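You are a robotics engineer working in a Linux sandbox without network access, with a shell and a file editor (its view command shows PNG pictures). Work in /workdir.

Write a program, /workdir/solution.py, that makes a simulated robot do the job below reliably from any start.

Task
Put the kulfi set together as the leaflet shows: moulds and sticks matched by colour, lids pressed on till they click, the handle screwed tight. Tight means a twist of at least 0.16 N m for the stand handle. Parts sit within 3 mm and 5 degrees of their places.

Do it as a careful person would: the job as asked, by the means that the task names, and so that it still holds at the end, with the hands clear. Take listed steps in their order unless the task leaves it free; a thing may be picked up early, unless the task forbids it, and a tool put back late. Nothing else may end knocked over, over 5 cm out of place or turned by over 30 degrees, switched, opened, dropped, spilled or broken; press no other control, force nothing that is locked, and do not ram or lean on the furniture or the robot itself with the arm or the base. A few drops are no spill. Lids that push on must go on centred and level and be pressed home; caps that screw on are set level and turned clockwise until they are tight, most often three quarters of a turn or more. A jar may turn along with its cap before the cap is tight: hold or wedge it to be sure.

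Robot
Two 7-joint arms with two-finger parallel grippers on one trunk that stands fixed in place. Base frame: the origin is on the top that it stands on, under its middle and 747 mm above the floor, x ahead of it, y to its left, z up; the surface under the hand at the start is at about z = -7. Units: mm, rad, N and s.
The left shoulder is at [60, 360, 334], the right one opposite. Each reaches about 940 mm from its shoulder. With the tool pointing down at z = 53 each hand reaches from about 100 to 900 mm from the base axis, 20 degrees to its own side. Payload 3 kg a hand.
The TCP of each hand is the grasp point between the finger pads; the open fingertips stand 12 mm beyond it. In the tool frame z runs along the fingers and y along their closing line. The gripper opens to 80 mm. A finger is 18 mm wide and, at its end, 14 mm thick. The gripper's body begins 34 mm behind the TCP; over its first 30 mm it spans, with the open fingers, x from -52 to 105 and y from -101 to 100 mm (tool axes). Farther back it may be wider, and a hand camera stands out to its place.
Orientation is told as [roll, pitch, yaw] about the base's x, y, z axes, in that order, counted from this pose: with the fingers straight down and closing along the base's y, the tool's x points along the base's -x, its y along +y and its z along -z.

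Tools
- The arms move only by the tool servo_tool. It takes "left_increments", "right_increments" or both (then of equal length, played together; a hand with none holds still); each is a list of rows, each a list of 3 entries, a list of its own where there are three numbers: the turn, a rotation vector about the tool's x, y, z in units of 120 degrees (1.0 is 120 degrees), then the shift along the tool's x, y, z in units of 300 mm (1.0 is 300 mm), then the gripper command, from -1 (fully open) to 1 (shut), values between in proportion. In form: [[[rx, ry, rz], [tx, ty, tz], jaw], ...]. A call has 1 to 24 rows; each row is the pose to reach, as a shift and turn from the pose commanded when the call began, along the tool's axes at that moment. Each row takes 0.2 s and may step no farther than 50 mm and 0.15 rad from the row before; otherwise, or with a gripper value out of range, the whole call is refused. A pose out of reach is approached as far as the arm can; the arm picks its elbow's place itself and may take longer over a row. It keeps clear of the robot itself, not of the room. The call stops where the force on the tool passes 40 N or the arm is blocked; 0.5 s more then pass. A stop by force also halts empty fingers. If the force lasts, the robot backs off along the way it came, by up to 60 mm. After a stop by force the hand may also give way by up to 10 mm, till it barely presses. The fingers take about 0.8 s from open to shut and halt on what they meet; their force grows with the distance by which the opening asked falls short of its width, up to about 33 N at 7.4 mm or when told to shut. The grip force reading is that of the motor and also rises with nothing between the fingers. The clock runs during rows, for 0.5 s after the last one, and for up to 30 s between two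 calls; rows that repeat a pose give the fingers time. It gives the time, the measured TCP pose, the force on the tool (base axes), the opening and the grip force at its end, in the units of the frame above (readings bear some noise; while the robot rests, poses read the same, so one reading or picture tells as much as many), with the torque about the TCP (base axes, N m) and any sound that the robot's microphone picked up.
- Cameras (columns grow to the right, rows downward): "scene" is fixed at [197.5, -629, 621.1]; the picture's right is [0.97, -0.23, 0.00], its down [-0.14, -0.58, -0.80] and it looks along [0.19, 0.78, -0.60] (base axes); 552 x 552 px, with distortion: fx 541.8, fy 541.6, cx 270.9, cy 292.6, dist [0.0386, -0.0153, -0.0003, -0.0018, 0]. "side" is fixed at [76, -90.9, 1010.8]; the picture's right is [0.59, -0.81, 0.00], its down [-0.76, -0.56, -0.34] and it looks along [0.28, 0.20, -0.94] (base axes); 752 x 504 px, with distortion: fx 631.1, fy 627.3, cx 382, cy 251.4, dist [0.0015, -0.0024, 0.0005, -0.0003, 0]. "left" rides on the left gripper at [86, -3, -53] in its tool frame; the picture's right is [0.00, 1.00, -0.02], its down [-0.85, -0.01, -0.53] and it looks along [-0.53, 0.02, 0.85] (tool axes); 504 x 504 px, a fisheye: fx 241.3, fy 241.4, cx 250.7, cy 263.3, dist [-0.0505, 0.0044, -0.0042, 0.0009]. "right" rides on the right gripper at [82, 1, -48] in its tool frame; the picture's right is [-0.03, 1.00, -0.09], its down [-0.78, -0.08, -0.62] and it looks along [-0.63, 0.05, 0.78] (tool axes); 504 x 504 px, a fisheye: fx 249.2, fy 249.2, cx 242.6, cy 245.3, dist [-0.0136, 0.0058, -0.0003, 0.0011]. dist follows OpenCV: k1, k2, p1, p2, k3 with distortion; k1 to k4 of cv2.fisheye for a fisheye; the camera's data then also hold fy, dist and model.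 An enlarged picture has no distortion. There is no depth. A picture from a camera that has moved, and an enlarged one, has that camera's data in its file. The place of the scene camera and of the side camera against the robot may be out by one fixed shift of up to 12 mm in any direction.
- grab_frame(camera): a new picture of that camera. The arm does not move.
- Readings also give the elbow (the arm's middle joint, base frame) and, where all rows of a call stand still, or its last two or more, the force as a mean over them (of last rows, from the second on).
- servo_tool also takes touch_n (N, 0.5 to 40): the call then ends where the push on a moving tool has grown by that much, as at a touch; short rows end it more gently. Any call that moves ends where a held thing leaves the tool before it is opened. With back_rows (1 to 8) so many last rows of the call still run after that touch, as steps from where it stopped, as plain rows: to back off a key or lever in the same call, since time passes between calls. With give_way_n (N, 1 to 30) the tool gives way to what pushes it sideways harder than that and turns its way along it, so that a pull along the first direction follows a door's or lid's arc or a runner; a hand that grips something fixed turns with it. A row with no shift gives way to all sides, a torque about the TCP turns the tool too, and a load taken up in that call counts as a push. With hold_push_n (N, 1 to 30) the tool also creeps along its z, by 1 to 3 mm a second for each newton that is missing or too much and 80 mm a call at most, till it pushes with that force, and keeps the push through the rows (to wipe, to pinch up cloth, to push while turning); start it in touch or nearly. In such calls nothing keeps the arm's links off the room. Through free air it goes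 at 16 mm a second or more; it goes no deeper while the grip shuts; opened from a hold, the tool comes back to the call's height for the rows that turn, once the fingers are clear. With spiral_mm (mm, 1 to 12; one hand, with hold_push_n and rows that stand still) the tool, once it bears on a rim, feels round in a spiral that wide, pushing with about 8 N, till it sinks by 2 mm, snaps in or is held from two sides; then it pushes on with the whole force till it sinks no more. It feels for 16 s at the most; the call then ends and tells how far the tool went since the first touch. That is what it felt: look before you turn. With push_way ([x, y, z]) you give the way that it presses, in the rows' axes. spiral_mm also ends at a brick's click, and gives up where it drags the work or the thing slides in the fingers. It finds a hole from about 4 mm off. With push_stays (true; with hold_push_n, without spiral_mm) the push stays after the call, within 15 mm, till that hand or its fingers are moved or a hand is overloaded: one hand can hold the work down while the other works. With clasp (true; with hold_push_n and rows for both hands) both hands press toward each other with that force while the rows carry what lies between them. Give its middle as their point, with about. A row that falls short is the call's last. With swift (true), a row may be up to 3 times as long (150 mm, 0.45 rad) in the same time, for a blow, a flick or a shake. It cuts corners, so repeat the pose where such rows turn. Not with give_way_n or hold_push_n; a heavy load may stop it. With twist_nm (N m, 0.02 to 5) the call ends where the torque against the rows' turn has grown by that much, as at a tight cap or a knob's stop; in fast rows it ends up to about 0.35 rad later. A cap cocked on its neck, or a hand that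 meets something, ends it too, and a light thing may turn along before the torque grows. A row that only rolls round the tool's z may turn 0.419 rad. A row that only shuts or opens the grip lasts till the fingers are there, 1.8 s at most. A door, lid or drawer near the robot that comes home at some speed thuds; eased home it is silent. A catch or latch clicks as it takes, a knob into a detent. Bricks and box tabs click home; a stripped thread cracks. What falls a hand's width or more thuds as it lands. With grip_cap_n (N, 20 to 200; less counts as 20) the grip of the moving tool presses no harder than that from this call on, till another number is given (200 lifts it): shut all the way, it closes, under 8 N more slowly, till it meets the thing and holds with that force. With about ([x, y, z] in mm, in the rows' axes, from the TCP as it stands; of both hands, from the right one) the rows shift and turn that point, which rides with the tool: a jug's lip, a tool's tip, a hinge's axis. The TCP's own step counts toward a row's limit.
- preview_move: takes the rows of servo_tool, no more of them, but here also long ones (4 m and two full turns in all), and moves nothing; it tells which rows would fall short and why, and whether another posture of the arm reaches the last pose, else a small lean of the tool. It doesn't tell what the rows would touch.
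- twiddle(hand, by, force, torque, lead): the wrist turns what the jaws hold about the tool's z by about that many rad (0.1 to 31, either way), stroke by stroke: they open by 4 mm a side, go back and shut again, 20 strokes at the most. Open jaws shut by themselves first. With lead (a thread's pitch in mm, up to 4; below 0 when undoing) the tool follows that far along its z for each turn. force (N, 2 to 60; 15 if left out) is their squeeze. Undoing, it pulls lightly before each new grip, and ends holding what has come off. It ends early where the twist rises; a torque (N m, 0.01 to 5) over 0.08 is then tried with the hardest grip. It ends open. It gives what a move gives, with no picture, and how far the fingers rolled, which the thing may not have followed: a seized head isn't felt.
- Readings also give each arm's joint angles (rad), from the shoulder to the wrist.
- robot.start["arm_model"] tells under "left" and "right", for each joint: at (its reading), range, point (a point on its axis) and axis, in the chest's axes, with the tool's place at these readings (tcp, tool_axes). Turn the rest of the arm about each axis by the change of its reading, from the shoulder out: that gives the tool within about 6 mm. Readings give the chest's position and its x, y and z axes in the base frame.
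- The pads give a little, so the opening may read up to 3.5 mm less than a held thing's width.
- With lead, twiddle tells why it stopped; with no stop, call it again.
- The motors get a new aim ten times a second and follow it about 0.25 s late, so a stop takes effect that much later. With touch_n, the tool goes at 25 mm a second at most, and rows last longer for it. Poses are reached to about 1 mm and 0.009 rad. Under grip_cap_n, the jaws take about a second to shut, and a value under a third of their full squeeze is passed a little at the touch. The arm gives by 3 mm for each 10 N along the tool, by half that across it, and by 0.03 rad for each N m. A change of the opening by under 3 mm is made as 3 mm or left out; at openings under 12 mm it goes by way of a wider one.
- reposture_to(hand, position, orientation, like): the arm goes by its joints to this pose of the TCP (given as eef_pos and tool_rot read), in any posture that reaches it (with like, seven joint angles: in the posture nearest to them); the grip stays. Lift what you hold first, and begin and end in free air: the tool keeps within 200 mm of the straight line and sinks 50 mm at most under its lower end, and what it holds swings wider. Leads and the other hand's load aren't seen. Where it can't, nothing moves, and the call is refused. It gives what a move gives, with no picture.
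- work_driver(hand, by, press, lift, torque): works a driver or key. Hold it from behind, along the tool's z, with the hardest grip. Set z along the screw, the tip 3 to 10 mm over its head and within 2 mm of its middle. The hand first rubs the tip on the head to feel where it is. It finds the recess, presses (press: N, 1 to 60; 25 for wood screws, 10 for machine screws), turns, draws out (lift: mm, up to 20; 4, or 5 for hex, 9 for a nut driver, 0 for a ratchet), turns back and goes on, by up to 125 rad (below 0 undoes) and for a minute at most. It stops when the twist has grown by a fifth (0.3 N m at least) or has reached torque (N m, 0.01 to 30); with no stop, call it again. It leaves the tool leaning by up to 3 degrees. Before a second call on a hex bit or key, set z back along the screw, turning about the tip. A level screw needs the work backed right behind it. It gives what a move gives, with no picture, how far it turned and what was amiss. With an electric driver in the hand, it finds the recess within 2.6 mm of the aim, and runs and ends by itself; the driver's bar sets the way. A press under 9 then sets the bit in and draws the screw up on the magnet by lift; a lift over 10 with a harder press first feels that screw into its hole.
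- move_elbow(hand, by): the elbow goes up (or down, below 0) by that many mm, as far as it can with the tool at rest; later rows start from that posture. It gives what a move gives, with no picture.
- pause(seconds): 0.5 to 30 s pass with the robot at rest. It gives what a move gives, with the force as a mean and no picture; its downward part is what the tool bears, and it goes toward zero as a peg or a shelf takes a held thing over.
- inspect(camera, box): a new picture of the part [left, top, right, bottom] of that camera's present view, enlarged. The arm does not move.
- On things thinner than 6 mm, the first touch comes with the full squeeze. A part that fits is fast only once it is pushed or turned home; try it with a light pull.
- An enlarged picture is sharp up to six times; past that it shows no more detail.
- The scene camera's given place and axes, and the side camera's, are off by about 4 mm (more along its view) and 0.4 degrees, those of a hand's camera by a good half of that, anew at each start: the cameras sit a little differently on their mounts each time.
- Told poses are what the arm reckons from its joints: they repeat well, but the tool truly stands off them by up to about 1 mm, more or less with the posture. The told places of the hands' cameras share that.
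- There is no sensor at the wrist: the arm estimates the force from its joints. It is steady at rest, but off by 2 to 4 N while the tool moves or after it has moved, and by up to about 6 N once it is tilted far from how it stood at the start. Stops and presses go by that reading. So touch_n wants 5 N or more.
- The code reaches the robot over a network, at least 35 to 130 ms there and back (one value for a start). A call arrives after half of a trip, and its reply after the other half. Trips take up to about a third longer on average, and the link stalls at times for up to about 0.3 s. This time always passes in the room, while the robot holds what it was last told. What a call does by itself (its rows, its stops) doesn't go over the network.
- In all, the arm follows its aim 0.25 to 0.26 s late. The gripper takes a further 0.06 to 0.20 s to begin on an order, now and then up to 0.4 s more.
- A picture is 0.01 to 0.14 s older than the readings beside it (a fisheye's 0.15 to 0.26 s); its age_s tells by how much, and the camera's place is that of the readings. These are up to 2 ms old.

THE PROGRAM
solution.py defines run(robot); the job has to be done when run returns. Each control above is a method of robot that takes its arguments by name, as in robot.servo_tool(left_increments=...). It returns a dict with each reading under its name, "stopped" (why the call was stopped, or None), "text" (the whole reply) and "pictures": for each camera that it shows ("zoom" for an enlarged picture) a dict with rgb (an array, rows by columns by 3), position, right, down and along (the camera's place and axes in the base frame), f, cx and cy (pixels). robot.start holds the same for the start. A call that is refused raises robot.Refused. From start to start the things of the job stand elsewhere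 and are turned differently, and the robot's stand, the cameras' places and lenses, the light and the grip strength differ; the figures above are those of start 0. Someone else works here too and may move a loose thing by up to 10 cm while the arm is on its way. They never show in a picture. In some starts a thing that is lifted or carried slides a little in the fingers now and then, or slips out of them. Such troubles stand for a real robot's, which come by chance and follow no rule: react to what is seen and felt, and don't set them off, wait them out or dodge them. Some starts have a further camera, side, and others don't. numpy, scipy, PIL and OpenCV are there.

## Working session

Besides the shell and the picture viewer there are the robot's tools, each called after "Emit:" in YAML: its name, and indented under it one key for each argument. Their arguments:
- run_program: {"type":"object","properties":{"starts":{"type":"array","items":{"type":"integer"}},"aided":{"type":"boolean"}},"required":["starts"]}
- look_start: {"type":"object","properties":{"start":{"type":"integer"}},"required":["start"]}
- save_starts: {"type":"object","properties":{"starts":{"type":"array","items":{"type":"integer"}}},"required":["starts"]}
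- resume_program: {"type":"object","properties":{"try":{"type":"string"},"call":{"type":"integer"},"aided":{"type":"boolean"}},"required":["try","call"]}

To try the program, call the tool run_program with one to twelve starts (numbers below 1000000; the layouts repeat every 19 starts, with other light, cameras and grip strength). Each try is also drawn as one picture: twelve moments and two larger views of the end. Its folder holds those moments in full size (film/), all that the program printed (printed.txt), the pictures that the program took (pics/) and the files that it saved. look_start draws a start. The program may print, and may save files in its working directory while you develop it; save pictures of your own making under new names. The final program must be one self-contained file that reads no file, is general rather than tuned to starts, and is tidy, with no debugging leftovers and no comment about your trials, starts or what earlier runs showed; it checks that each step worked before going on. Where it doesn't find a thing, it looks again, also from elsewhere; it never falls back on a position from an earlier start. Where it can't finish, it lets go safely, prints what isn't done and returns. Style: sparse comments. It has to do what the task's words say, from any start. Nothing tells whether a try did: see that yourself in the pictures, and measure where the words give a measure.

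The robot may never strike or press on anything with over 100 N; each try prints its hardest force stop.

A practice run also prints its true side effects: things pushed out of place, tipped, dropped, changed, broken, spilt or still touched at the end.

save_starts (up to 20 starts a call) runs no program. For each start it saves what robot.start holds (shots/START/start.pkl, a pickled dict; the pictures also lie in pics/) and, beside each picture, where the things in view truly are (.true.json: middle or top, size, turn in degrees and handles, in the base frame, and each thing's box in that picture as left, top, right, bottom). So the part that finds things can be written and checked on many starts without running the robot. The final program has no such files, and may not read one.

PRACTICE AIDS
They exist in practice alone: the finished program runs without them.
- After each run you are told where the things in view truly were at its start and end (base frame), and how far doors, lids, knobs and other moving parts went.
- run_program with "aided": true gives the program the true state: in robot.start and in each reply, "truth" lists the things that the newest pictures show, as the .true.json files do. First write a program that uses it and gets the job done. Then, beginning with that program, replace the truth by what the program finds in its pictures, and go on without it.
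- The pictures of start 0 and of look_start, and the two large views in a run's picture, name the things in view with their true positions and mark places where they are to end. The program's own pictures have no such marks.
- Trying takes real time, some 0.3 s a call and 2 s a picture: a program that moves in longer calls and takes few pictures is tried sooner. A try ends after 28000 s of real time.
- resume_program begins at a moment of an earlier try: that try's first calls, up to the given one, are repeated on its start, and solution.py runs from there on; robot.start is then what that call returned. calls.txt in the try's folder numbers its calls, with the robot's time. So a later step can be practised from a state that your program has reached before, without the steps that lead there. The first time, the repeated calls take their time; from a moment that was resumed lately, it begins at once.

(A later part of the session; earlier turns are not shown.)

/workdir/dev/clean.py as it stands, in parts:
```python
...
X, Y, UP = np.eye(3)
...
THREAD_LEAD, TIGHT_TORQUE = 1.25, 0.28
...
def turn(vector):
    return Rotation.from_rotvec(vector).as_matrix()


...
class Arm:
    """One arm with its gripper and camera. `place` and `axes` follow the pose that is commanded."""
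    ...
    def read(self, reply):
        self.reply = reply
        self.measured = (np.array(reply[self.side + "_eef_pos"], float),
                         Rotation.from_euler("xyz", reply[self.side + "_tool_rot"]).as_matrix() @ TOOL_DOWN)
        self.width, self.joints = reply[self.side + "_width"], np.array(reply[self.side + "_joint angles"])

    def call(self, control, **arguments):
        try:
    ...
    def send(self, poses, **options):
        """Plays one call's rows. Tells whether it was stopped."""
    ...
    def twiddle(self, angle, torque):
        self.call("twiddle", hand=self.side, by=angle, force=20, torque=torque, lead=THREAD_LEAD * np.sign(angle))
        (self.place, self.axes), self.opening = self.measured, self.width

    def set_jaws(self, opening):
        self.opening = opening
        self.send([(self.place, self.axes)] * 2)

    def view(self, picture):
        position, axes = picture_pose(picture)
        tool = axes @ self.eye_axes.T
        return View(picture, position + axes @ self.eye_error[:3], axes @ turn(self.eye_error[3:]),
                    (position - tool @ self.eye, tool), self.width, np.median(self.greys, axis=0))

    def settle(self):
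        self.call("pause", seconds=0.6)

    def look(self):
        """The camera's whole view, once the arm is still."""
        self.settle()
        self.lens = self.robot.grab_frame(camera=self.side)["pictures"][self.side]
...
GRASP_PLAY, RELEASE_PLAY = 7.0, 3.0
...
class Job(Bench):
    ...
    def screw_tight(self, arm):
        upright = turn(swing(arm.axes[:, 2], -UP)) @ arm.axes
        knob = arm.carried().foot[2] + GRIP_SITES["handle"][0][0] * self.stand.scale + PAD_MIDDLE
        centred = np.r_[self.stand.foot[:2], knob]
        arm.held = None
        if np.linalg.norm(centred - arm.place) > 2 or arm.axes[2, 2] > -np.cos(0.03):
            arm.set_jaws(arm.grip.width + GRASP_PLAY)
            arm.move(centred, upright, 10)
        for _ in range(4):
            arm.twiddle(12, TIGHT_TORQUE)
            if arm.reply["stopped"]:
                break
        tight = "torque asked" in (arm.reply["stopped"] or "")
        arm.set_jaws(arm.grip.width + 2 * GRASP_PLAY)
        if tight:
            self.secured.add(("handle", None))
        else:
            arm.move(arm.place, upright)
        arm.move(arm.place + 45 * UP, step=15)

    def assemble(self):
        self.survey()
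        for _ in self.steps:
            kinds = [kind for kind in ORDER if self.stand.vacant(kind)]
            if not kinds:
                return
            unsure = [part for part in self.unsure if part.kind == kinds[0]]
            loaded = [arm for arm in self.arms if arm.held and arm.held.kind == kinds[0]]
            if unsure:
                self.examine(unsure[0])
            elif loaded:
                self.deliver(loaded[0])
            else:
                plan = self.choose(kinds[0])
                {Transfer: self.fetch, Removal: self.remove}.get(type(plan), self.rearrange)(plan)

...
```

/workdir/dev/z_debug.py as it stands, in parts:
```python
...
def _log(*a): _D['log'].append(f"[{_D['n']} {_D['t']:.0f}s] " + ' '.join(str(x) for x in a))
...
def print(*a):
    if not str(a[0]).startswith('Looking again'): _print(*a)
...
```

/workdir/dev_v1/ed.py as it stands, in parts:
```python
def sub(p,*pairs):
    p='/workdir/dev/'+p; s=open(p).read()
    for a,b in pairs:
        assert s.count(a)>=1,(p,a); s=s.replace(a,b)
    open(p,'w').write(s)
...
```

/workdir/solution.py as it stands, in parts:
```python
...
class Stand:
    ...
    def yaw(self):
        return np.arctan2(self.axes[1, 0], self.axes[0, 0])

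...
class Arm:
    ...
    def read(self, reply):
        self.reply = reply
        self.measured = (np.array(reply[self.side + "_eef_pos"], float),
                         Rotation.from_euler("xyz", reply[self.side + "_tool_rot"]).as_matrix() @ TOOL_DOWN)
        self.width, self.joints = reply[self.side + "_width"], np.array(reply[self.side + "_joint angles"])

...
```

View /workdir/my/a.png

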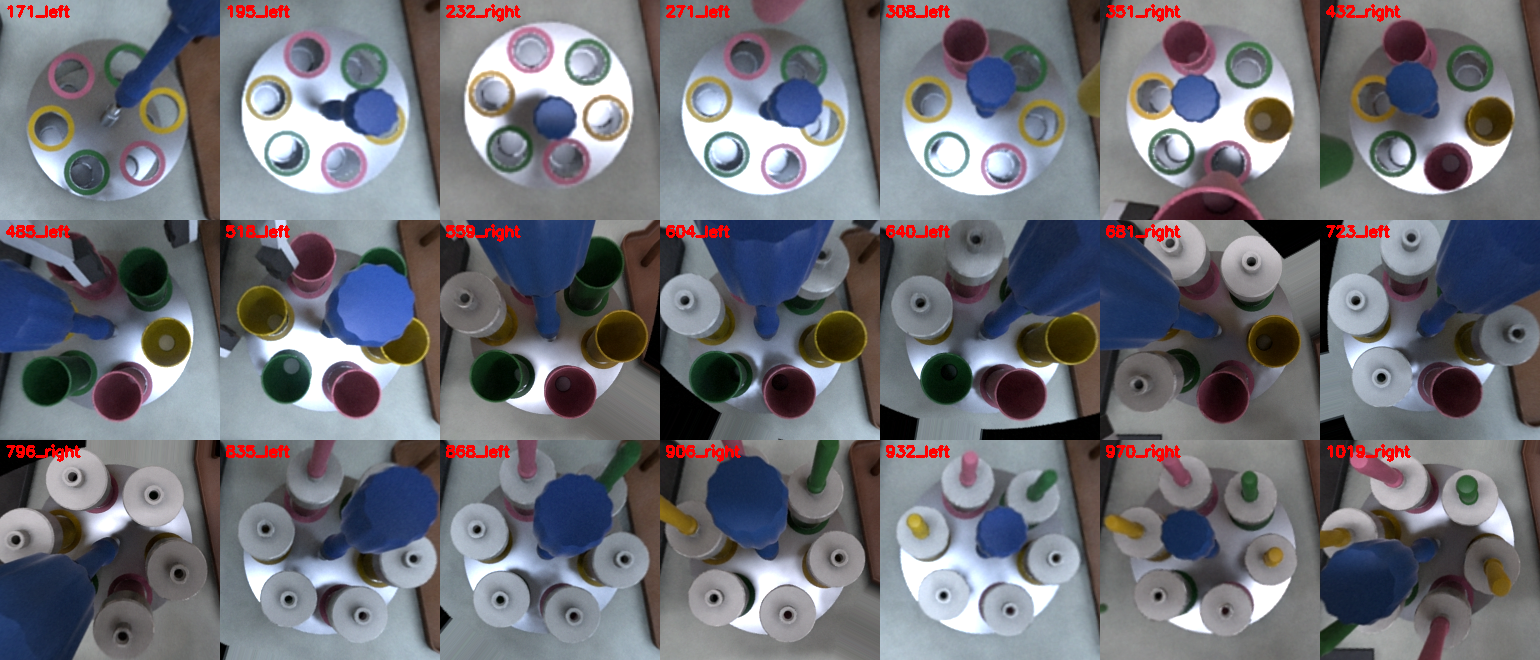

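```bash
cd /workdir; python - <<'E'
import glob,re,os
o=[]
for f in sorted(glob.glob('runs/*/log.txt')):
    L=open(f).read().split('\n')
    idx=[i for i,l in enumerate(L) if 'twiddle' in l and 'torque asked' in l]
    if not idx: continue
    i=idx[0]
    nx=[l for l in L[i:i+3] if 'locate_stand' in l]
    rolled=sum(float(m) for l in L[:i+1] if 'twiddle' in l for m in re.findall(r'rolled[^\d]*([\d.]+)',l))
    if nx:
        m=re.search(r'q([\d.]+) d\[(.*?)\] yaw(\S+)',nx[0]); s=int(f.split('start')[1].split('/')[0])
        o.append((float(m.group(3)),f[5:8],s,s%19,m.group(1),round(rolled,1)))
o.sort(); print(len(o)); print(o[:14]); print([x for x in o if float(x[4])<.7])
import numpy as np
print(np.percentile([x[5] for x in o],[0,5,25,50,75,95,100]))
print([x for x in o if x[3]==14])
E
grep -h twiddle runs/045_start185/log.txt | cut -c1-300; ls runs/034*; cat runs/034*/solution.py | head -40; cat runs/034*/printed.txt | cut -c1-250 | head -30; grep -n "TIGHT_TORQUE\|THREAD_LEAD" dev/[a-e]_*.py | head -3
```

```text
136
[(-13.7, '048', 204, 14, '0.98', 27.3), (-10.8, '032', 1002, 14, '0.52', 27.5), (-8.5, '045', 185, 14, '0.97', 30.2), (-7.4, '018', 109, 14, '0.98', 26.9), (-7.2, '049', 212, 3, '0.97', 26.3), (-7.1, '012', 12, 12, '0.99', 26.0), (-6.0, '024', 147, 14, '0.96', 26.9), (-5.4, '017', 8, 8, '0.99', 26.9), (-5.1, '026', 156, 4, '0.97', 29.7), (-4.8, '020', 123, 9, '0.98', 29.8), (-4.6, '017', 12, 12, '0.99', 26.0), (-4.6, '027', 160, 8, '0.96', 25.1), (-4.4, '048', 202, 12, '0.96', 25.9), (-4.2, '020', 126, 12, '0.96', 25.9)]
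[(-10.8, '032', 1002, 14, '0.52', 27.5)]
[20.4 20.6 22.2 25.9 27.1 29.8 32.7]
[(-13.7, '048', 204, 14, '0.98', 27.3), (-10.8, '032', 1002, 14, '0.52', 27.5), (-8.5, '045', 185, 14, '0.97', 30.2), (-7.4, '018', 109, 14, '0.98', 26.9), (-6.0, '024', 147, 14, '0.96', 26.9), (-4.0, '020', 128, 14, '0.98', 31.1), (-3.4, '027', 166, 14, '0.99', 27.1)]
[157 247s]   !! twiddle  ['fingers rolled: 12.008']
[158 299s]   !! twiddle  ['fingers rolled: 12.008']
[159 337s]   !! twiddle the twist at the wrist rose to the torque asked for ['fingers rolled: 6.178']
calls.txt
film
film.png
pics
printed.txt
solution.py
"""Assembles the kulfi set in the leaflet's order: handle, moulds, lids, sticks.

The hand cameras find the parts by colour and refine them by fitting their outlines.
Lengths are in mm. Part sizes are those of a stand 178 mm wide; the set's scale is measured.
"""
import copy
from collections import Counter, namedtuple
from contextlib import suppress
from functools import lru_cache
from itertools import product
from operator import itemgetter

import cv2
import numpy as np
from scipy.optimize import least_squares
from scipy.spatial.transform import Rotation

X, Y, UP = np.eye(3)
TOOL_DOWN = np.diag([-1.0, 1.0, -1.0])
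RING_COLOURS = ("pink", "yellow", "green")
ORDER = ("handle", "mould", "lid", "stick")
HOSTS = {"lid": "mould", "stick": "lid"}

# Outer profiles as (radius, height), and further circles that show on a part.
PROFILES = {
    "handle": [(10.5, 0), (10.6, 14.9), (6.7, 22.0), (6.7, 61.2), (16.4, 70.7), (16.6, 87.8), (14.3, 91.8)],
    "mould": [(13.5, 0), (21.25, 81.65), (20.55, 82.2)],
    "lid": [(24.05, 0), (24.05, 10.45), (22.85, 11.65), (7.2, 11.9), (7.2, 16.9), (6.7, 17.4)],
    "stick": [(1.5, 0), (2.9, 2.7), (2.9, 75.3), (7.7, 75.35), (7.7, 78.3), (6.0, 80.3), (6.6, 109), (4.8, 114)],
    "socket": [(7.0, 0), (7.0, 33)],
    "post": [(7.8, 0), (7.8, 71.5), (3.8, 71.55), (3.8, 84)],
    "plate": [(89, 0), (89, 50.5)],
    "unknown": [(900, 0), (900, 135)],
}
CIRCLES = {"mould": [(19.7, 82.2), (11.8, 0)], "lid": [(4.95, 17.4), (3.45, 15.9), (21.9, 0)]}
MOULD_FLOOR, LID_HOLE = (10.6, 1.5), (3.9, 10.0)
BORES = {"lid": 4.95}
RING_PITCH, RING_OUTER, RING_INNER, PLATE_HEIGHT = 61.5, 25.3, 18.5, 50.5
# Height of a part's foot above the table when it is home, and when it starts to go in.
SEAT_HEIGHT = {"handle": 71.5, "mould": 6.5, "lid": 80.6, "stick": 23.0}
open yaw -117.8 Mz 0.03 Fz -0.7 {'kulfi stand': -95.0, 'stand handle': 47.0}
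open yaw -117.8 Mz 0.02 Fz -0.7 {'kulfi stand': -95.0, 'stand handle': 47.0}
shut yaw -118.0 Mz -0.07 Fz -0.6 {'kulfi stand': -95.0, 'stand handle': 47.0}
0 yaw -118.0 Mz -0.23 Fz -0.6 {'kulfi stand': -95.0, 'stand handle': 47.0}
1 yaw -117.1 Mz -0.27 Fz -0.9 {'kulfi stand': -95.0, 'stand handle': 47.0}
2 yaw -116.4 Mz -0.24 Fz -1.0 {'kulfi stand': -95.0, 'stand handle': 48.0}
3 yaw -115.9 Mz -0.23 Fz -0.9 {'kulfi stand': -95.0, 'stand handle': 48.0}
4 yaw -115.4 Mz -0.25 Fz -1.0 {'kulfi stand': -95.0, 'stand handle': 49.0}
5 yaw -114.8 Mz -0.28 Fz -0.6 {'kulfi stand': -95.0, 'stand handle': 50.0}
6 yaw -114.3 Mz -0.2 Fz -0.6 {'kulfi stand': -95.0, 'stand handle': 50.0}
7 yaw -113.7 Mz -0.25 Fz -0.8 {'kulfi stand': -95.0, 'stand handle': 51.0}
8 yaw -113.2 Mz -0.31 Fz -0.6 {'kulfi stand': -95.0, 'stand handle': 51.0}
9 yaw -112.6 Mz -0.3 Fz -0.2 {'kulfi stand': -95.0, 'stand handle': 52.0}
10 yaw -110.3 Mz -0.24 Fz 0.1 {'kulfi stand': -95.0, 'stand handle': 54.0}
11 yaw -107.8 Mz -0.23 Fz -0.1 {'kulfi stand': -95.0, 'stand handle': 57.0}
12 yaw -105.7 Mz -0.18 Fz 0.4 {'kulfi stand': -95.0, 'stand handle': 59.0}
13 yaw -102.9 Mz -0.1 Fz -0.1 {'kulfi stand': -95.0, 'stand handle': 62.0}
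14 yaw -100.9 Mz -0.19 Fz -0.6 {'kulfi stand': -95.0, 'stand handle': 64.0}
15 yaw -98.3 Mz -0.26 Fz -0.6 {'kulfi stand': -95.0, 'stand handle': 67.0}
dev/a_geom.py:43:THREAD_LEAD, TIGHT_TORQUE = 1.25, 0.28
dev/c_arm.py:212:        self.call("twiddle", hand=self.side, by=angle, force=20, torque=torque, lead=THREAD_LEAD * np.sign(angle))
dev/e_job.py:674:            arm.twiddle(12, TIGHT_TORQUE)
```

```bash
cd /workdir; cat > dev/tq.py <<'E'
import numpy as np
def run(robot):
    s=robot.start
    side=min(('left','right'),key=lambda k:s[k+'_eef_pos'][2])
    def roll(a,jaw):
        r=robot.servo_tool(**{side+'_increments':[[[0,0,a/2.0944],[0,0,0],jaw]]*5})
        return r[side+'_moment'][2]
    def truth():
        t={x['name']:x for x in robot.grab_frame(camera=side).get('truth',[])}
        return [(k,[v for n,v in t[k].items() if 'turn' in n or 'yaw' in n]) for k in ('kulfi stand','stand handle') if k in t]
    roll(0,-.4)
    air=[np.mean([roll(d*.012,-.4) for _ in range(8)][2:]) for d in (-1,1)]
    print('air undo/do',np.round(air,3),truth())
    roll(0,1); roll(0,1)
    undo=[roll(-.012,1) for _ in range(8)]; print('undo',undo,truth())
    do=[roll(.012,1) for _ in range(8)]; print('do',do,truth())
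    print('holding twist',round(abs((np.mean(do[3:])-air[1])-(np.mean(undo[3:])-air[0]))/2,3))
    roll(0,-.4)
E
cp dev/tq.py solution.py; for s in $(seq 1020 1029); do echo -n "$s:$(grep twiddle runs/052_start$s/calls.txt | tail -1 | cut -d' ' -f1) "; done
```

```text
1020:190 1021:155 1022:153 1023:158 1024:161 1025:154 1026:191 1027:190 1028:158 1029:157 
```

Emit:
resume_program:
  try: "052_start1021"
  call: 155
  aided: true

```text
start 1021: the program ran to its end; ended at 394 s after 39 calls; force stops 0; side effects: the hand isn't clear of kulfi handle; picture: runs/053_start1021/film.png
truly, at the start (base frame, mm): kulfi stand middle [305.0, 163.0, 38.0], turned -81.0 degrees; yellow kulfi mould middle [360.0, 347.0, 41.0], turned -11.0 degrees; yellow kulfi stick middle [439.0, -12.0, 56.0], turned -79.0 degrees; green kulfi mould middle [301.0, 520.0, 41.0], turned 154.0 degrees; green kulfi stick middle [453.0, -93.0, 56.0], turned -79.0 degrees; pink kulfi mould middle [267.0, 353.0, 41.0], turned 146.0 degrees; pink kulfi stick middle [430.0, 28.0, 56.0], turned -79.0 degrees; yellow kulfi mould middle [264.0, 428.0, 41.0], turned 137.0 degrees; yellow kulfi stick middle [461.0, -132.0, 56.0], turned -79.0 degrees; green kulfi mould middle [396.0, 510.0, 41.0], turned 99.0 degrees; green kulfi stick middle [467.0, -173.0, 56.0], turned -79.0 degrees; pink kulfi mould middle [368.0, 432.0, 41.0], turned 157.0 degrees; pink kulfi stick middle [445.0, -53.0, 56.0], turned -79.0 degrees; stand handle middle [455.0, 367.0, 46.0], turned -133.0 degrees; mould lid middle [366.0, -86.0, 9.0], turned -90.0 degrees; mould lid middle [263.0, -38.0, 9.0], turned -95.0 degrees
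truly, at the end (base frame, mm): kulfi stand middle [309.0, 167.0, 38.0], turned -102.0 degrees; yellow kulfi mould middle [360.0, 347.0, 41.0], turned -11.0 degrees; yellow kulfi stick middle [439.0, -12.0, 56.0], turned -79.0 degrees; green kulfi mould middle [301.0, 520.0, 41.0], turned 154.0 degrees; green kulfi stick middle [453.0, -93.0, 56.0], turned -79.0 degrees; pink kulfi mould middle [267.0, 353.0, 41.0], turned 146.0 degrees; pink kulfi stick middle [430.0, 28.0, 56.0], turned -79.0 degrees; yellow kulfi mould middle [264.0, 428.0, 41.0], turned 137.0 degrees; yellow kulfi stick middle [461.0, -132.0, 56.0], turned -79.0 degrees; green kulfi mould middle [396.0, 510.0, 41.0], turned 99.0 degrees; green kulfi stick middle [467.0, -173.0, 56.0], turned -79.0 degrees; pink kulfi mould middle [368.0, 432.0, 41.0], turned 157.0 degrees; pink kulfi stick middle [445.0, -53.0, 56.0], turned -79.0 degrees; stand handle middle [309.0, 167.0, 112.0], turned 42.0 degrees; mould lid middle [366.0, -86.0, 9.0], turned -90.0 degrees; mould lid middle [263.0, -38.0, 9.0], turned -95.0 degrees
air undo/do [ 0.057 -0.002] [('kulfi stand', [-102.0]), ('stand handle', [41.0])]
undo [-0.32, -0.33, -0.29, -0.31, -0.33, -0.32, -0.33, -0.36] [('kulfi stand', [-102.0]), ('stand handle', [46.0])]
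do [-0.16, 0.06, 0.19, 0.17, 0.17, 0.23, 0.22, 0.27] [('kulfi stand', [-102.0]), ('stand handle', [42.0])]
holding twist 0.3
```

Emit:
resume_program:
  try: "052_start1023"
  call: 158
  aided: true

```text
start 1023: the program ran to its end; ended at 386 s after 39 calls; force stops 0; side effects: the hand isn't clear of kulfi handle; picture: runs/054_start1023/film.png
truly, at the start (base frame, mm): kulfi stand middle [349.0, 120.0, 39.0], turned -83.0 degrees; yellow kulfi mould middle [314.0, -173.0, 42.0], turned -150.0 degrees; yellow kulfi stick middle [507.0, 499.0, 59.0], turned -93.0 degrees; green kulfi mould middle [260.0, -151.0, 42.0], turned 21.0 degrees; green kulfi stick middle [503.0, 412.0, 59.0], turned -93.0 degrees; pink kulfi mould middle [267.0, -234.0, 42.0], turned -57.0 degrees; pink kulfi stick middle [510.0, 543.0, 59.0], turned -93.0 degrees; yellow kulfi mould middle [332.0, -72.0, 42.0], turned 90.0 degrees; yellow kulfi stick middle [502.0, 368.0, 59.0], turned -93.0 degrees; green kulfi mould middle [283.0, -35.0, 42.0], turned -104.0 degrees; green kulfi stick middle [499.0, 325.0, 59.0], turned -93.0 degrees; pink kulfi mould middle [332.0, -270.0, 42.0], turned 84.0 degrees; pink kulfi stick middle [505.0, 455.0, 59.0], turned -93.0 degrees; stand handle middle [408.0, -186.0, 47.0], turned 149.0 degrees; mould lid middle [397.0, 424.0, 9.0], turned 100.0 degrees; mould lid middle [336.0, 535.0, 9.0], turned -84.0 degrees
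truly, at the end (base frame, mm): kulfi stand middle [349.0, 120.0, 39.0], turned -83.0 degrees; yellow kulfi mould middle [314.0, -173.0, 42.0], turned -150.0 degrees; yellow kulfi stick middle [507.0, 499.0, 59.0], turned -93.0 degrees; green kulfi mould middle [260.0, -151.0, 42.0], turned 21.0 degrees; green kulfi stick middle [503.0, 412.0, 59.0], turned -93.0 degrees; pink kulfi mould middle [267.0, -234.0, 42.0], turned -57.0 degrees; pink kulfi stick middle [510.0, 543.0, 59.0], turned -93.0 degrees; yellow kulfi mould middle [332.0, -72.0, 42.0], turned 90.0 degrees; yellow kulfi stick middle [502.0, 368.0, 59.0], turned -93.0 degrees; green kulfi mould middle [283.0, -35.0, 42.0], turned -104.0 degrees; green kulfi stick middle [499.0, 325.0, 59.0], turned -93.0 degrees; pink kulfi mould middle [332.0, -270.0, 42.0], turned 84.0 degrees; pink kulfi stick middle [505.0, 455.0, 59.0], turned -93.0 degrees; stand handle middle [349.0, 120.0, 118.0], turned 116.0 degrees; mould lid middle [397.0, 424.0, 9.0], turned 100.0 degrees; mould lid middle [336.0, 535.0, 9.0], turned -84.0 degrees
air undo/do [-0.207 -0.197] [('kulfi stand', [-83.0]), ('stand handle', [115.0])]
undo [-0.36, -0.33, -0.34, -0.41, -0.37, -0.45, -0.46, -0.37] [('kulfi stand', [-83.0]), ('stand handle', [120.0])]
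do [-0.23, 0.02, 0.03, 0.08, 0.16, 0.2, 0.18, 0.0] [('kulfi stand', [-83.0]), ('stand handle', [116.0])]
holding twist 0.263
```

Emit:
resume_program:
  try: "052_start1028"
  call: 158
  aided: true

```text
start 1028: the program ran to its end; ended at 358 s after 39 calls; force stops 0; side effects: the hand isn't clear of kulfi handle; picture: runs/055_start1028/film.png
truly, at the start (base frame, mm): kulfi stand middle [389.0, 212.0, 46.0], turned -69.0 degrees; yellow kulfi mould middle [406.0, 463.0, 48.0], turned -60.0 degrees; yellow kulfi stick middle [446.0, -23.0, 66.0], turned -89.0 degrees; green kulfi mould middle [310.0, 484.0, 48.0], turned -74.0 degrees; green kulfi stick middle [448.0, -117.0, 66.0], turned -89.0 degrees; pink kulfi mould middle [277.0, 568.0, 48.0], turned -70.0 degrees; pink kulfi stick middle [445.0, 24.0, 66.0], turned -89.0 degrees; yellow kulfi mould middle [315.0, 391.0, 48.0], turned -79.0 degrees; yellow kulfi stick middle [449.0, -165.0, 66.0], turned -89.0 degrees; green kulfi mould middle [378.0, 579.0, 48.0], turned -92.0 degrees; green kulfi stick middle [450.0, -212.0, 66.0], turned -89.0 degrees; pink kulfi mould middle [380.0, 376.0, 48.0], turned -131.0 degrees; pink kulfi stick middle [447.0, -70.0, 66.0], turned -89.0 degrees; stand handle middle [485.0, 441.0, 54.0], turned -81.0 degrees; mould lid middle [326.0, -91.0, 13.0], turned -115.0 degrees; mould lid middle [235.0, -7.0, 13.0], turned 151.0 degrees
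truly, at the end (base frame, mm): kulfi stand middle [389.0, 212.0, 46.0], turned -69.0 degrees; yellow kulfi mould middle [406.0, 463.0, 48.0], turned -60.0 degrees; yellow kulfi stick middle [446.0, -23.0, 66.0], turned -89.0 degrees; green kulfi mould middle [310.0, 484.0, 48.0], turned -74.0 degrees; green kulfi stick middle [448.0, -117.0, 66.0], turned -89.0 degrees; pink kulfi mould middle [277.0, 568.0, 48.0], turned -70.0 degrees; pink kulfi stick middle [445.0, 24.0, 66.0], turned -89.0 degrees; yellow kulfi mould middle [315.0, 391.0, 48.0], turned -79.0 degrees; yellow kulfi stick middle [449.0, -165.0, 66.0], turned -89.0 degrees; green kulfi mould middle [378.0, 579.0, 48.0], turned -92.0 degrees; green kulfi stick middle [450.0, -212.0, 66.0], turned -89.0 degrees; pink kulfi mould middle [380.0, 376.0, 48.0], turned -131.0 degrees; pink kulfi stick middle [447.0, -70.0, 66.0], turned -89.0 degrees; stand handle middle [389.0, 212.0, 130.0], turned 58.0 degrees; mould lid middle [326.0, -91.0, 13.0], turned -115.0 degrees; mould lid middle [235.0, -7.0, 13.0], turned 151.0 degrees
air undo/do [0.023 0.122] [('kulfi stand', [-69.0]), ('stand handle', [57.0])]
undo [-0.09, -0.11, -0.07, -0.13, -0.19, -0.2, -0.13, -0.11] [('kulfi stand', [-69.0]), ('stand handle', [61.0])]
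do [0.08, 0.31, 0.36, 0.31, 0.33, 0.2, 0.23, 0.34] [('kulfi stand', [-69.0]), ('stand handle', [58.0])]
holding twist 0.168
```

Emit:
resume_program:
  try: "052_start1027"
  call: 190
  aided: true

```text
start 1027: the program ran to its end; ended at 423 s after 39 calls; force stops 0; side effects: the hand isn't clear of kulfi handle; picture: runs/056_start1027/film.png
truly, at the start (base frame, mm): kulfi stand middle [282.0, 198.0, 41.0], turned 96.0 degrees; yellow kulfi mould middle [253.0, 457.0, 45.0], turned -45.0 degrees; yellow kulfi stick middle [462.0, -22.0, 62.0], turned -89.0 degrees; green kulfi mould middle [343.0, 555.0, 45.0], turned 39.0 degrees; green kulfi stick middle [461.0, -114.0, 62.0], turned -89.0 degrees; pink kulfi mould middle [375.0, 441.0, 45.0], turned 137.0 degrees; pink kulfi stick middle [459.0, 24.0, 62.0], turned -89.0 degrees; yellow kulfi mould middle [341.0, 364.0, 45.0], turned -132.0 degrees; yellow kulfi stick middle [464.0, -159.0, 62.0], turned -89.0 degrees; green kulfi mould middle [283.0, 379.0, 45.0], turned 61.0 degrees; green kulfi stick middle [466.0, -208.0, 62.0], turned -89.0 degrees; pink kulfi mould middle [284.0, 546.0, 45.0], turned 127.0 degrees; pink kulfi stick middle [461.0, -69.0, 62.0], turned -89.0 degrees; stand handle middle [465.0, 431.0, 50.0], turned -21.0 degrees; mould lid middle [383.0, -102.0, 9.0], turned -92.0 degrees; mould lid middle [268.0, -6.0, 9.0], turned 84.0 degrees
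truly, at the end (base frame, mm): kulfi stand middle [282.0, 199.0, 41.0], turned 96.0 degrees; yellow kulfi mould middle [253.0, 457.0, 45.0], turned -45.0 degrees; yellow kulfi stick middle [462.0, -22.0, 62.0], turned -89.0 degrees; green kulfi mould middle [343.0, 555.0, 45.0], turned 39.0 degrees; green kulfi stick middle [461.0, -114.0, 62.0], turned -89.0 degrees; pink kulfi mould middle [375.0, 441.0, 45.0], turned 137.0 degrees; pink kulfi stick middle [459.0, 24.0, 62.0], turned -89.0 degrees; yellow kulfi mould middle [341.0, 364.0, 45.0], turned -132.0 degrees; yellow kulfi stick middle [464.0, -159.0, 62.0], turned -89.0 degrees; green kulfi mould middle [283.0, 379.0, 45.0], turned 61.0 degrees; green kulfi stick middle [466.0, -208.0, 62.0], turned -89.0 degrees; pink kulfi mould middle [284.0, 546.0, 45.0], turned 127.0 degrees; pink kulfi stick middle [461.0, -69.0, 62.0], turned -89.0 degrees; stand handle middle [282.0, 199.0, 125.0], turned 120.0 degrees; mould lid middle [383.0, -102.0, 9.0], turned -92.0 degrees; mould lid middle [268.0, -6.0, 9.0], turned 84.0 degrees
air undo/do [-0.008  0.09 ] [('kulfi stand', [96.0]), ('stand handle', [120.0])]
undo [0.0, -0.12, -0.09, -0.12, -0.11, -0.18, -0.18, -0.19] [('kulfi stand', [96.0]), ('stand handle', [124.0])]
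do [0.05, 0.28, 0.32, 0.39, 0.29, 0.37, 0.46, 0.53] [('kulfi stand', [96.0]), ('stand handle', [120.0])]
holding twist 0.233
```

Emit:
resume_program:
  try: "052_start1025"
  call: 154
  aided: true

```text
start 1025: the program ran to its end; ended at 397 s after 39 calls; force stops 0; side effects: the hand isn't clear of kulfi handle; picture: runs/057_start1025/film.png
truly, at the start (base frame, mm): kulfi stand middle [340.0, 130.0, 44.0], turned -99.0 degrees; yellow kulfi mould middle [269.0, 384.0, 47.0], turned -133.0 degrees; yellow kulfi stick middle [487.0, -82.0, 64.0], turned -89.0 degrees; green kulfi mould middle [303.0, 476.0, 47.0], turned -79.0 degrees; green kulfi stick middle [489.0, -173.0, 64.0], turned -89.0 degrees; pink kulfi mould middle [294.0, 319.0, 47.0], turned 90.0 degrees; pink kulfi stick middle [486.0, -34.0, 64.0], turned -89.0 degrees; yellow kulfi mould middle [370.0, 467.0, 47.0], turned -12.0 degrees; yellow kulfi stick middle [491.0, -220.0, 64.0], turned -89.0 degrees; green kulfi mould middle [360.0, 324.0, 47.0], turned 142.0 degrees; green kulfi stick middle [490.0, -268.0, 64.0], turned -89.0 degrees; pink kulfi mould middle [377.0, 382.0, 47.0], turned 105.0 degrees; pink kulfi stick middle [488.0, -128.0, 64.0], turned -89.0 degrees; stand handle middle [468.0, 346.0, 52.0], turned -154.0 degrees; mould lid middle [401.0, -164.0, 12.0], turned -129.0 degrees; mould lid middle [274.0, -73.0, 12.0], turned 164.0 degrees
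truly, at the end (base frame, mm): kulfi stand middle [339.0, 130.0, 44.0], turned -99.0 degrees; yellow kulfi mould middle [269.0, 384.0, 47.0], turned -133.0 degrees; yellow kulfi stick middle [487.0, -82.0, 64.0], turned -89.0 degrees; green kulfi mould middle [303.0, 476.0, 47.0], turned -79.0 degrees; green kulfi stick middle [489.0, -173.0, 64.0], turned -89.0 degrees; pink kulfi mould middle [294.0, 319.0, 47.0], turned 90.0 degrees; pink kulfi stick middle [486.0, -34.0, 64.0], turned -89.0 degrees; yellow kulfi mould middle [370.0, 467.0, 47.0], turned -12.0 degrees; yellow kulfi stick middle [491.0, -220.0, 64.0], turned -89.0 degrees; green kulfi mould middle [360.0, 324.0, 47.0], turned 142.0 degrees; green kulfi stick middle [490.0, -268.0, 64.0], turned -89.0 degrees; pink kulfi mould middle [377.0, 382.0, 47.0], turned 105.0 degrees; pink kulfi stick middle [488.0, -128.0, 64.0], turned -89.0 degrees; stand handle middle [339.0, 130.0, 127.0], turned -77.0 degrees; mould lid middle [401.0, -164.0, 12.0], turned -129.0 degrees; mould lid middle [274.0, -73.0, 12.0], turned 164.0 degrees
air undo/do [-0.047 -0.025] [('kulfi stand', [-99.0]), ('stand handle', [-77.0])]
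undo [-0.31, -0.3, -0.31, -0.11, -0.22, -0.39, -0.41, -0.35] [('kulfi stand', [-99.0]), ('stand handle', [-73.0])]
do [-0.15, 0.06, 0.01, 0.11, 0.16, 0.27, 0.23, 0.24] [('kulfi stand', [-99.0]), ('stand handle', [-77.0])]
holding twist 0.238
```

```bash
cd /workdir; cat > dev/tq2.py <<'E'
import numpy as np
def run(robot):
    s=robot.start
    side=min(('left','right'),key=lambda k:s[k+'_eef_pos'][2])
    def roll(a,jaw,n=5):
        r=robot.servo_tool(**{side+'_increments':[[[0,0,a/2.0944],[0,0,0],jaw]]*n})
        if 'heard' in r['text'] or r['stopped']: print([l for l in r['text'].split('\n') if 'heard' in l],r['stopped'])
        return r[side+'_moment'][2]
    def rest(n,t=.5): return [robot.pause(seconds=t)[side+'_moment'][2] for _ in range(n)]
    def truth():
        t={x['name']:x for x in robot.grab_frame(camera=side).get('truth',[])}
        return [[v for n,v in t[k].items() if 'turn' in n or 'yaw' in n][0] for k in ('kulfi stand','stand handle') if k in t]
    roll(0,-.2); print(rest(10),rest(4,3))
    for k in range(16):
        roll(0,1); a=[roll(.035,1)]+rest(3); b=[roll(0,-.2)]+rest(3)
        print(a,b,round(np.mean(a)-np.mean(b),3),truth())
E
cp dev/tq2.py solution.py
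```

```text
(no output)
```

Emit:
resume_program:
  try: "052_start1028"
  call: 158
  aided: true

```text
start 1028: the program ran to its end; ended at 522 s after 175 calls; force stops 0; side effects: the hand isn't clear of kulfi handle; picture: runs/058_start1028/film.png
truly, at the start (base frame, mm): kulfi stand middle [389.0, 212.0, 46.0], turned -69.0 degrees; yellow kulfi mould middle [406.0, 463.0, 48.0], turned -60.0 degrees; yellow kulfi stick middle [446.0, -23.0, 66.0], turned -89.0 degrees; green kulfi mould middle [310.0, 484.0, 48.0], turned -74.0 degrees; green kulfi stick middle [448.0, -117.0, 66.0], turned -89.0 degrees; pink kulfi mould middle [277.0, 568.0, 48.0], turned -70.0 degrees; pink kulfi stick middle [445.0, 24.0, 66.0], turned -89.0 degrees; yellow kulfi mould middle [315.0, 391.0, 48.0], turned -79.0 degrees; yellow kulfi stick middle [449.0, -165.0, 66.0], turned -89.0 degrees; green kulfi mould middle [378.0, 579.0, 48.0], turned -92.0 degrees; green kulfi stick middle [450.0, -212.0, 66.0], turned -89.0 degrees; pink kulfi mould middle [380.0, 376.0, 48.0], turned -131.0 degrees; pink kulfi stick middle [447.0, -70.0, 66.0], turned -89.0 degrees; stand handle middle [485.0, 441.0, 54.0], turned -81.0 degrees; mould lid middle [326.0, -91.0, 13.0], turned -115.0 degrees; mould lid middle [235.0, -7.0, 13.0], turned 151.0 degrees
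truly, at the end (base frame, mm): kulfi stand middle [388.0, 213.0, 46.0], turned -75.0 degrees; yellow kulfi mould middle [406.0, 463.0, 48.0], turned -60.0 degrees; yellow kulfi stick middle [446.0, -23.0, 66.0], turned -89.0 degrees; green kulfi mould middle [310.0, 484.0, 48.0], turned -74.0 degrees; green kulfi stick middle [448.0, -117.0, 66.0], turned -89.0 degrees; pink kulfi mould middle [277.0, 568.0, 48.0], turned -70.0 degrees; pink kulfi stick middle [445.0, 24.0, 66.0], turned -89.0 degrees; yellow kulfi mould middle [315.0, 391.0, 48.0], turned -79.0 degrees; yellow kulfi stick middle [449.0, -165.0, 66.0], turned -89.0 degrees; green kulfi mould middle [378.0, 579.0, 48.0], turned -92.0 degrees; green kulfi stick middle [450.0, -212.0, 66.0], turned -89.0 degrees; pink kulfi mould middle [380.0, 376.0, 48.0], turned -131.0 degrees; pink kulfi stick middle [447.0, -70.0, 66.0], turned -89.0 degrees; stand handle middle [388.0, 213.0, 130.0], turned 49.0 degrees; mould lid middle [326.0, -91.0, 13.0], turned -115.0 degrees; mould lid middle [235.0, -7.0, 13.0], turned 151.0 degrees
[-0.02, -0.02, -0.02, -0.02, -0.02, -0.02, -0.03, -0.03, -0.03, -0.02] [-0.03, -0.03, -0.02, -0.02]
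[0.13, 0.08, 0.04, 0.01] [-0.1, -0.1, -0.09, -0.09] 0.16 [-69.0, 55.0]
[0.36, 0.24, 0.28, 0.22] [-0.15, -0.15, -0.15, -0.15] 0.425 [-69.0, 55.0]
[0.5, 0.48, 0.4, 0.37] [-0.12, -0.13, -0.12, -0.12] 0.56 [-69.0, 55.0]
[0.51, 0.47, 0.46, 0.31] [-0.07, -0.06, -0.06, -0.06] 0.5 [-69.0, 55.0]
[0.44, 0.42, 0.31, 0.36] [0.02, 0.03, 0.03, 0.02] 0.357 [-69.0, 55.0]
[0.56, 0.52, 0.42, 0.4] [0.11, 0.11, 0.11, 0.11] 0.365 [-69.0, 55.0]
[0.71, 0.67, 0.59, 0.62] [0.14, 0.14, 0.15, 0.15] 0.502 [-69.0, 55.0]
[0.82, 0.78, 0.68, 0.62] [0.18, 0.18, 0.18, 0.18] 0.545 [-70.0, 54.0]
[0.98, 0.92, 0.83, 0.87] [0.16, 0.16, 0.16, 0.16] 0.74 [-70.0, 54.0]
[0.97, 0.86, 0.87, 0.82] [0.13, 0.12, 0.13, 0.13] 0.752 [-71.0, 53.0]
[0.88, 0.82, 0.82, 0.68] [0.08, 0.08, 0.08, 0.08] 0.72 [-71.0, 53.0]
[0.8, 0.72, 0.75, 0.68] [0.05, 0.05, 0.05, 0.05] 0.688 [-72.0, 52.0]
[0.73, 0.76, 0.7, 0.67] [0.06, 0.06, 0.06, 0.06] 0.655 [-73.0, 51.0]
[0.88, 0.86, 0.81, 0.71] [0.08, 0.08, 0.08, 0.08] 0.735 [-73.0, 51.0]
[0.48, 0.42, 0.45, 0.38] [0.03, 0.03, 0.03, 0.03] 0.402 [-74.0, 50.0]
[0.85, 0.78, 0.75, 0.68] [0.02, 0.02, 0.02, 0.02] 0.745 [-75.0, 49.0]
```

```bash
cd /workdir && sed -n '/def set_jaws/,/def view/p' dev/c_arm.py; sed -n '/def book/,/def locate(/p;/def locate_stand/,/def locate_held/p' dev/e_job.py; sed -n 40,46p dev/a_geom.py; grep -n "set_jaws(0\|set_jaws(grip\|SQUEEZE" dev/[a-e]_*.py; cat dev/rs.py dev/build.sh; sed -n '/^def run/,$p' dev/z_debug.py; grep -n "stopkind\|_STOP" dev/z_debug.py
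```

```text
    def set_jaws(self, opening):
        self.opening = opening
        self.send([(self.place, self.axes)] * 2)

    def view(self, picture):
    def book(self, part):
        """Enters a part that has been measured as home or as loose."""
        ring = self.stand.ring_at(part)
        seat = self.stand.seat(part.kind, ring)
        level = min(part.height, self.stand.scale * ENTRY_HEIGHT["stick"] - (seat.foot - self.stand.foot)[2])
        miss = part.foot + level * (part.axis - UP) - seat.foot
        if (np.hypot(*miss[:2]) < 3.2 and abs(miss[2]) < 2.2 and part.colour == seat.colour
                and ring in self.stand.ready(part.kind)
                and (part.kind in ("mould", "stick") or (part.kind, ring) in self.secured)):
            self.stand.fitted.add((part.kind, ring))
        else:
            self.loose.append(part)

    def locate(self, arm, part, error, lean=0.003):
    def locate_stand(self, arm, view, error):
        blockers = self.loose + ([arm.carried(view.tool)] if arm.held else [])
        stand, quality = fit_outline([view], self.stand, freedom([error, error, 0], [0, 0, error / 60]), blockers)
        if quality < 0.5:
            raise Trouble("the stand is not where it was")
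        self.stand = stand

    def locate_held(self, arm):
SEAT_HEIGHT = {"handle": 71.5, "mould": 6.5, "lid": 80.6, "stick": 23.0}
ENTRY_HEIGHT = {"handle": 84.0, "mould": 50.5, "lid": 89.3, "stick": 98.0}
TRAY_FLOOR, TRAY_RIM = 4.0, 14.0
THREAD_LEAD, TIGHT_TORQUE = 1.25, 0.28
FINGERTIP, PAD_MIDDLE, PAD_HALF_WIDTH, PAD_GIVE = 12.0, 3.3, 9.0, 1.8
GRIPPER_IN_PICTURE = np.s_[470:495, 200:300]

dev/e_job.py:431:        arm.set_jaws(grip.width + GRASP_PLAY)
dev/e_job.py:454:        arm.set_jaws(0)
dev/e_job.py:456:            arm.set_jaws(grip.width + GRASP_PLAY)
dev/e_job.py:496:        arm.set_jaws(0)
dev/e_job.py:506:        arm.set_jaws(0)
dev/e_job.py:523:        arm.set_jaws(0)
dev/e_job.py:546:            taker.set_jaws(0)
# rs.py 021_134:k [stopkind] : embed the state at survey k into the debug solution.py (for resume_program);  rs.py - stopkind
from t8 import *
import base64,re
s=open('solution.py').read()
if sys.argv[1]!='-':
    J=state(sys.argv[1]); run='runs/'+sys.argv[1].split(':')[0].replace('_','_start')
    l=[x for x in open(run+'/log.txt') if 'CALIB' in x][-1]; eyes=[np.array(e.split(),float)*[1,1,1,.001,.001,.001] for e in re.findall(r'\[([^\]]*)\]',l)[-2:]]
    B=lambda o:('B',o.kind,o.colour,o.scale,o.foot,o.axis); o=J.stand
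    st=dict(stand=('S',o.foot,o.axes,o.scale,o.colours,set(o.fitted)),loose=list(map(B,J.loose)),sockets=list(map(B,J.sockets)),middle=J.middle,far=J.far,eyes=eyes)
    s=s.replace('_STATE = None','_STATE = %r'%base64.b64encode(pickle.dumps(st)))
if len(sys.argv)>2: s=s.replace('_STOP = None','_STOP = %r'%sys.argv[2])
open('solution.py','w').write(s)
#!/bin/bash
# build.sh [dbg [most_troubles]]
cd /workdir
cat dev/a_geom.py dev/b_vision.py dev/c_arm.py dev/d_plan.py dev/e_job.py > dev/clean.py
cp dev/clean.py solution.py
if [ "$1" = dbg ]; then sed "s/_MOST$/${2:-4}/;s/_ODDS/$3/" dev/z_debug.py >> solution.py; fi
python -m pyflakes dev/clean.py 2>/dev/null; python -c "import ast;ast.parse(open('solution.py').read())" && wc -l dev/clean.py
def run(robot):
    robot = _Spy(robot)
    if len(robot.start.get('pictures', ())) < 3:
        robot.start = {**robot.start, **robot.pause(seconds=1), 'pictures': {k: robot.grab_frame(camera=k)['pictures'][k] for k in ('left', 'right')}}
    try: _run(robot)
    except KeyboardInterrupt: print('stopped early as asked')
    except Exception: _log(traceback.format_exc()); print(traceback.format_exc()[-700:])
    finally:
        open('log.txt', 'w').write('\n'.join(_D['log']) + '\n'); pickle.dump(_D['rec'], open('rec.pkl', 'wb'))
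        print('calls', _D['n'], 'time', _D['t'])
97:_STOP = None
98:if _STOP: ORDER = ORDER; _choose = Job.choose
100:    if kind == _STOP: raise KeyboardInterrupt
102:if _STOP: Job.choose = _stop_choose
```

```bash
cd /workdir && grep -n "TIGHT_TORQUE\|twiddle(" dev/[a-e]_*.py; cd dev && python - <<'E'
from ed import *
sub('a_geom.py',("THREAD_LEAD, TIGHT_TORQUE = 1.25, 0.28","THREAD_LEAD, TIGHT_TWIST = 1.25, 0.16"))
sub('c_arm.py',
('''        (self.place, self.axes), self.opening = self.measured, self.width
''','''        (self.place, self.axes), self.opening = self.measured, self.width
        return self.reply["stopped"] or ""

    def wring(self, most):
        """Turns what stands between the open jaws a few degrees clockwise. Tells the twist that it then bears.

        The twist is read just before and after letting go, as the reading drifts whenever the arm moves.
        """
        opening, slack = self.opening, self.moment
        self.set_jaws(0)
        for _ in range(4):
            self.send([(self.place, self.axes @ turn(0.012 * UP))])
            loaded = self.moment
            if loaded - slack > most:
                break
        self.set_jaws(opening)
        return loaded - self.moment
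'''),
('''np.array(reply[self.side + "_joint angles"])
''','''np.array(reply[self.side + "_joint angles"])
        self.moment = reply[self.side + "_moment"][2]
'''))
sub('e_job.py',
('''        for _ in range(4):
            arm.twiddle(12, TIGHT_TORQUE)
            if arm.reply["stopped"]:
                break
        tight = "torque asked" in (arm.reply["stopped"] or "")
        arm.set_jaws(arm.grip.width + 2 * GRASP_PLAY)
''','''        for _ in range(5):
            stop = arm.twiddle(12, 1.5 * TIGHT_TWIST)
            arm.set_jaws(arm.grip.width + 2 * GRASP_PLAY)
            tight = "torque asked" in stop and self.prove_tight(arm)
            if tight or (stop and "torque asked" not in stop):
                break
'''),
('''    def assemble(self):
''','''    def prove_tight(self, arm):
        """Turns the handle on till it bears twice the twist asked for, or steadily more than it on a slipping stand."""
        twists = []
        for _ in range(8):
            twists.append(arm.wring(2.3 * TIGHT_TWIST))
            if twists[-1] > 2 * TIGHT_TWIST or sum(twist > 1.2 * TIGHT_TWIST for twist in twists) == 3:
                return True
        return False

    def assemble(self):
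'''))
s=open('z_debug.py').read()
s=s.replace('_STOP = None','''_wr = Arm.wring
def _wring(s, most):
    t = _wr(s, most); T = {x['name']: x for x in s.robot.grab_frame(camera=s.side).get('truth') or []}
    _log('  WRING', round(t, 2), [[v for n, v in T[k].items() if 'turn' in n or 'yaw' in n][0] for k in ('kulfi stand', 'stand handle') if k in T]); return t
Arm.wring = _wring
_STOP = None''',1)
open('z_debug.py','w').write(s)
E
cd .. && dev/build.sh dbg 30 && awk 'length>120' dev/clean.py; python dev/rs.py - mould
```

```text
dev/a_geom.py:43:THREAD_LEAD, TIGHT_TORQUE = 1.25, 0.28
dev/c_arm.py:211:    def twiddle(self, angle, torque):
dev/e_job.py:674:            arm.twiddle(12, TIGHT_TORQUE)
2102 dev/clean.py
```

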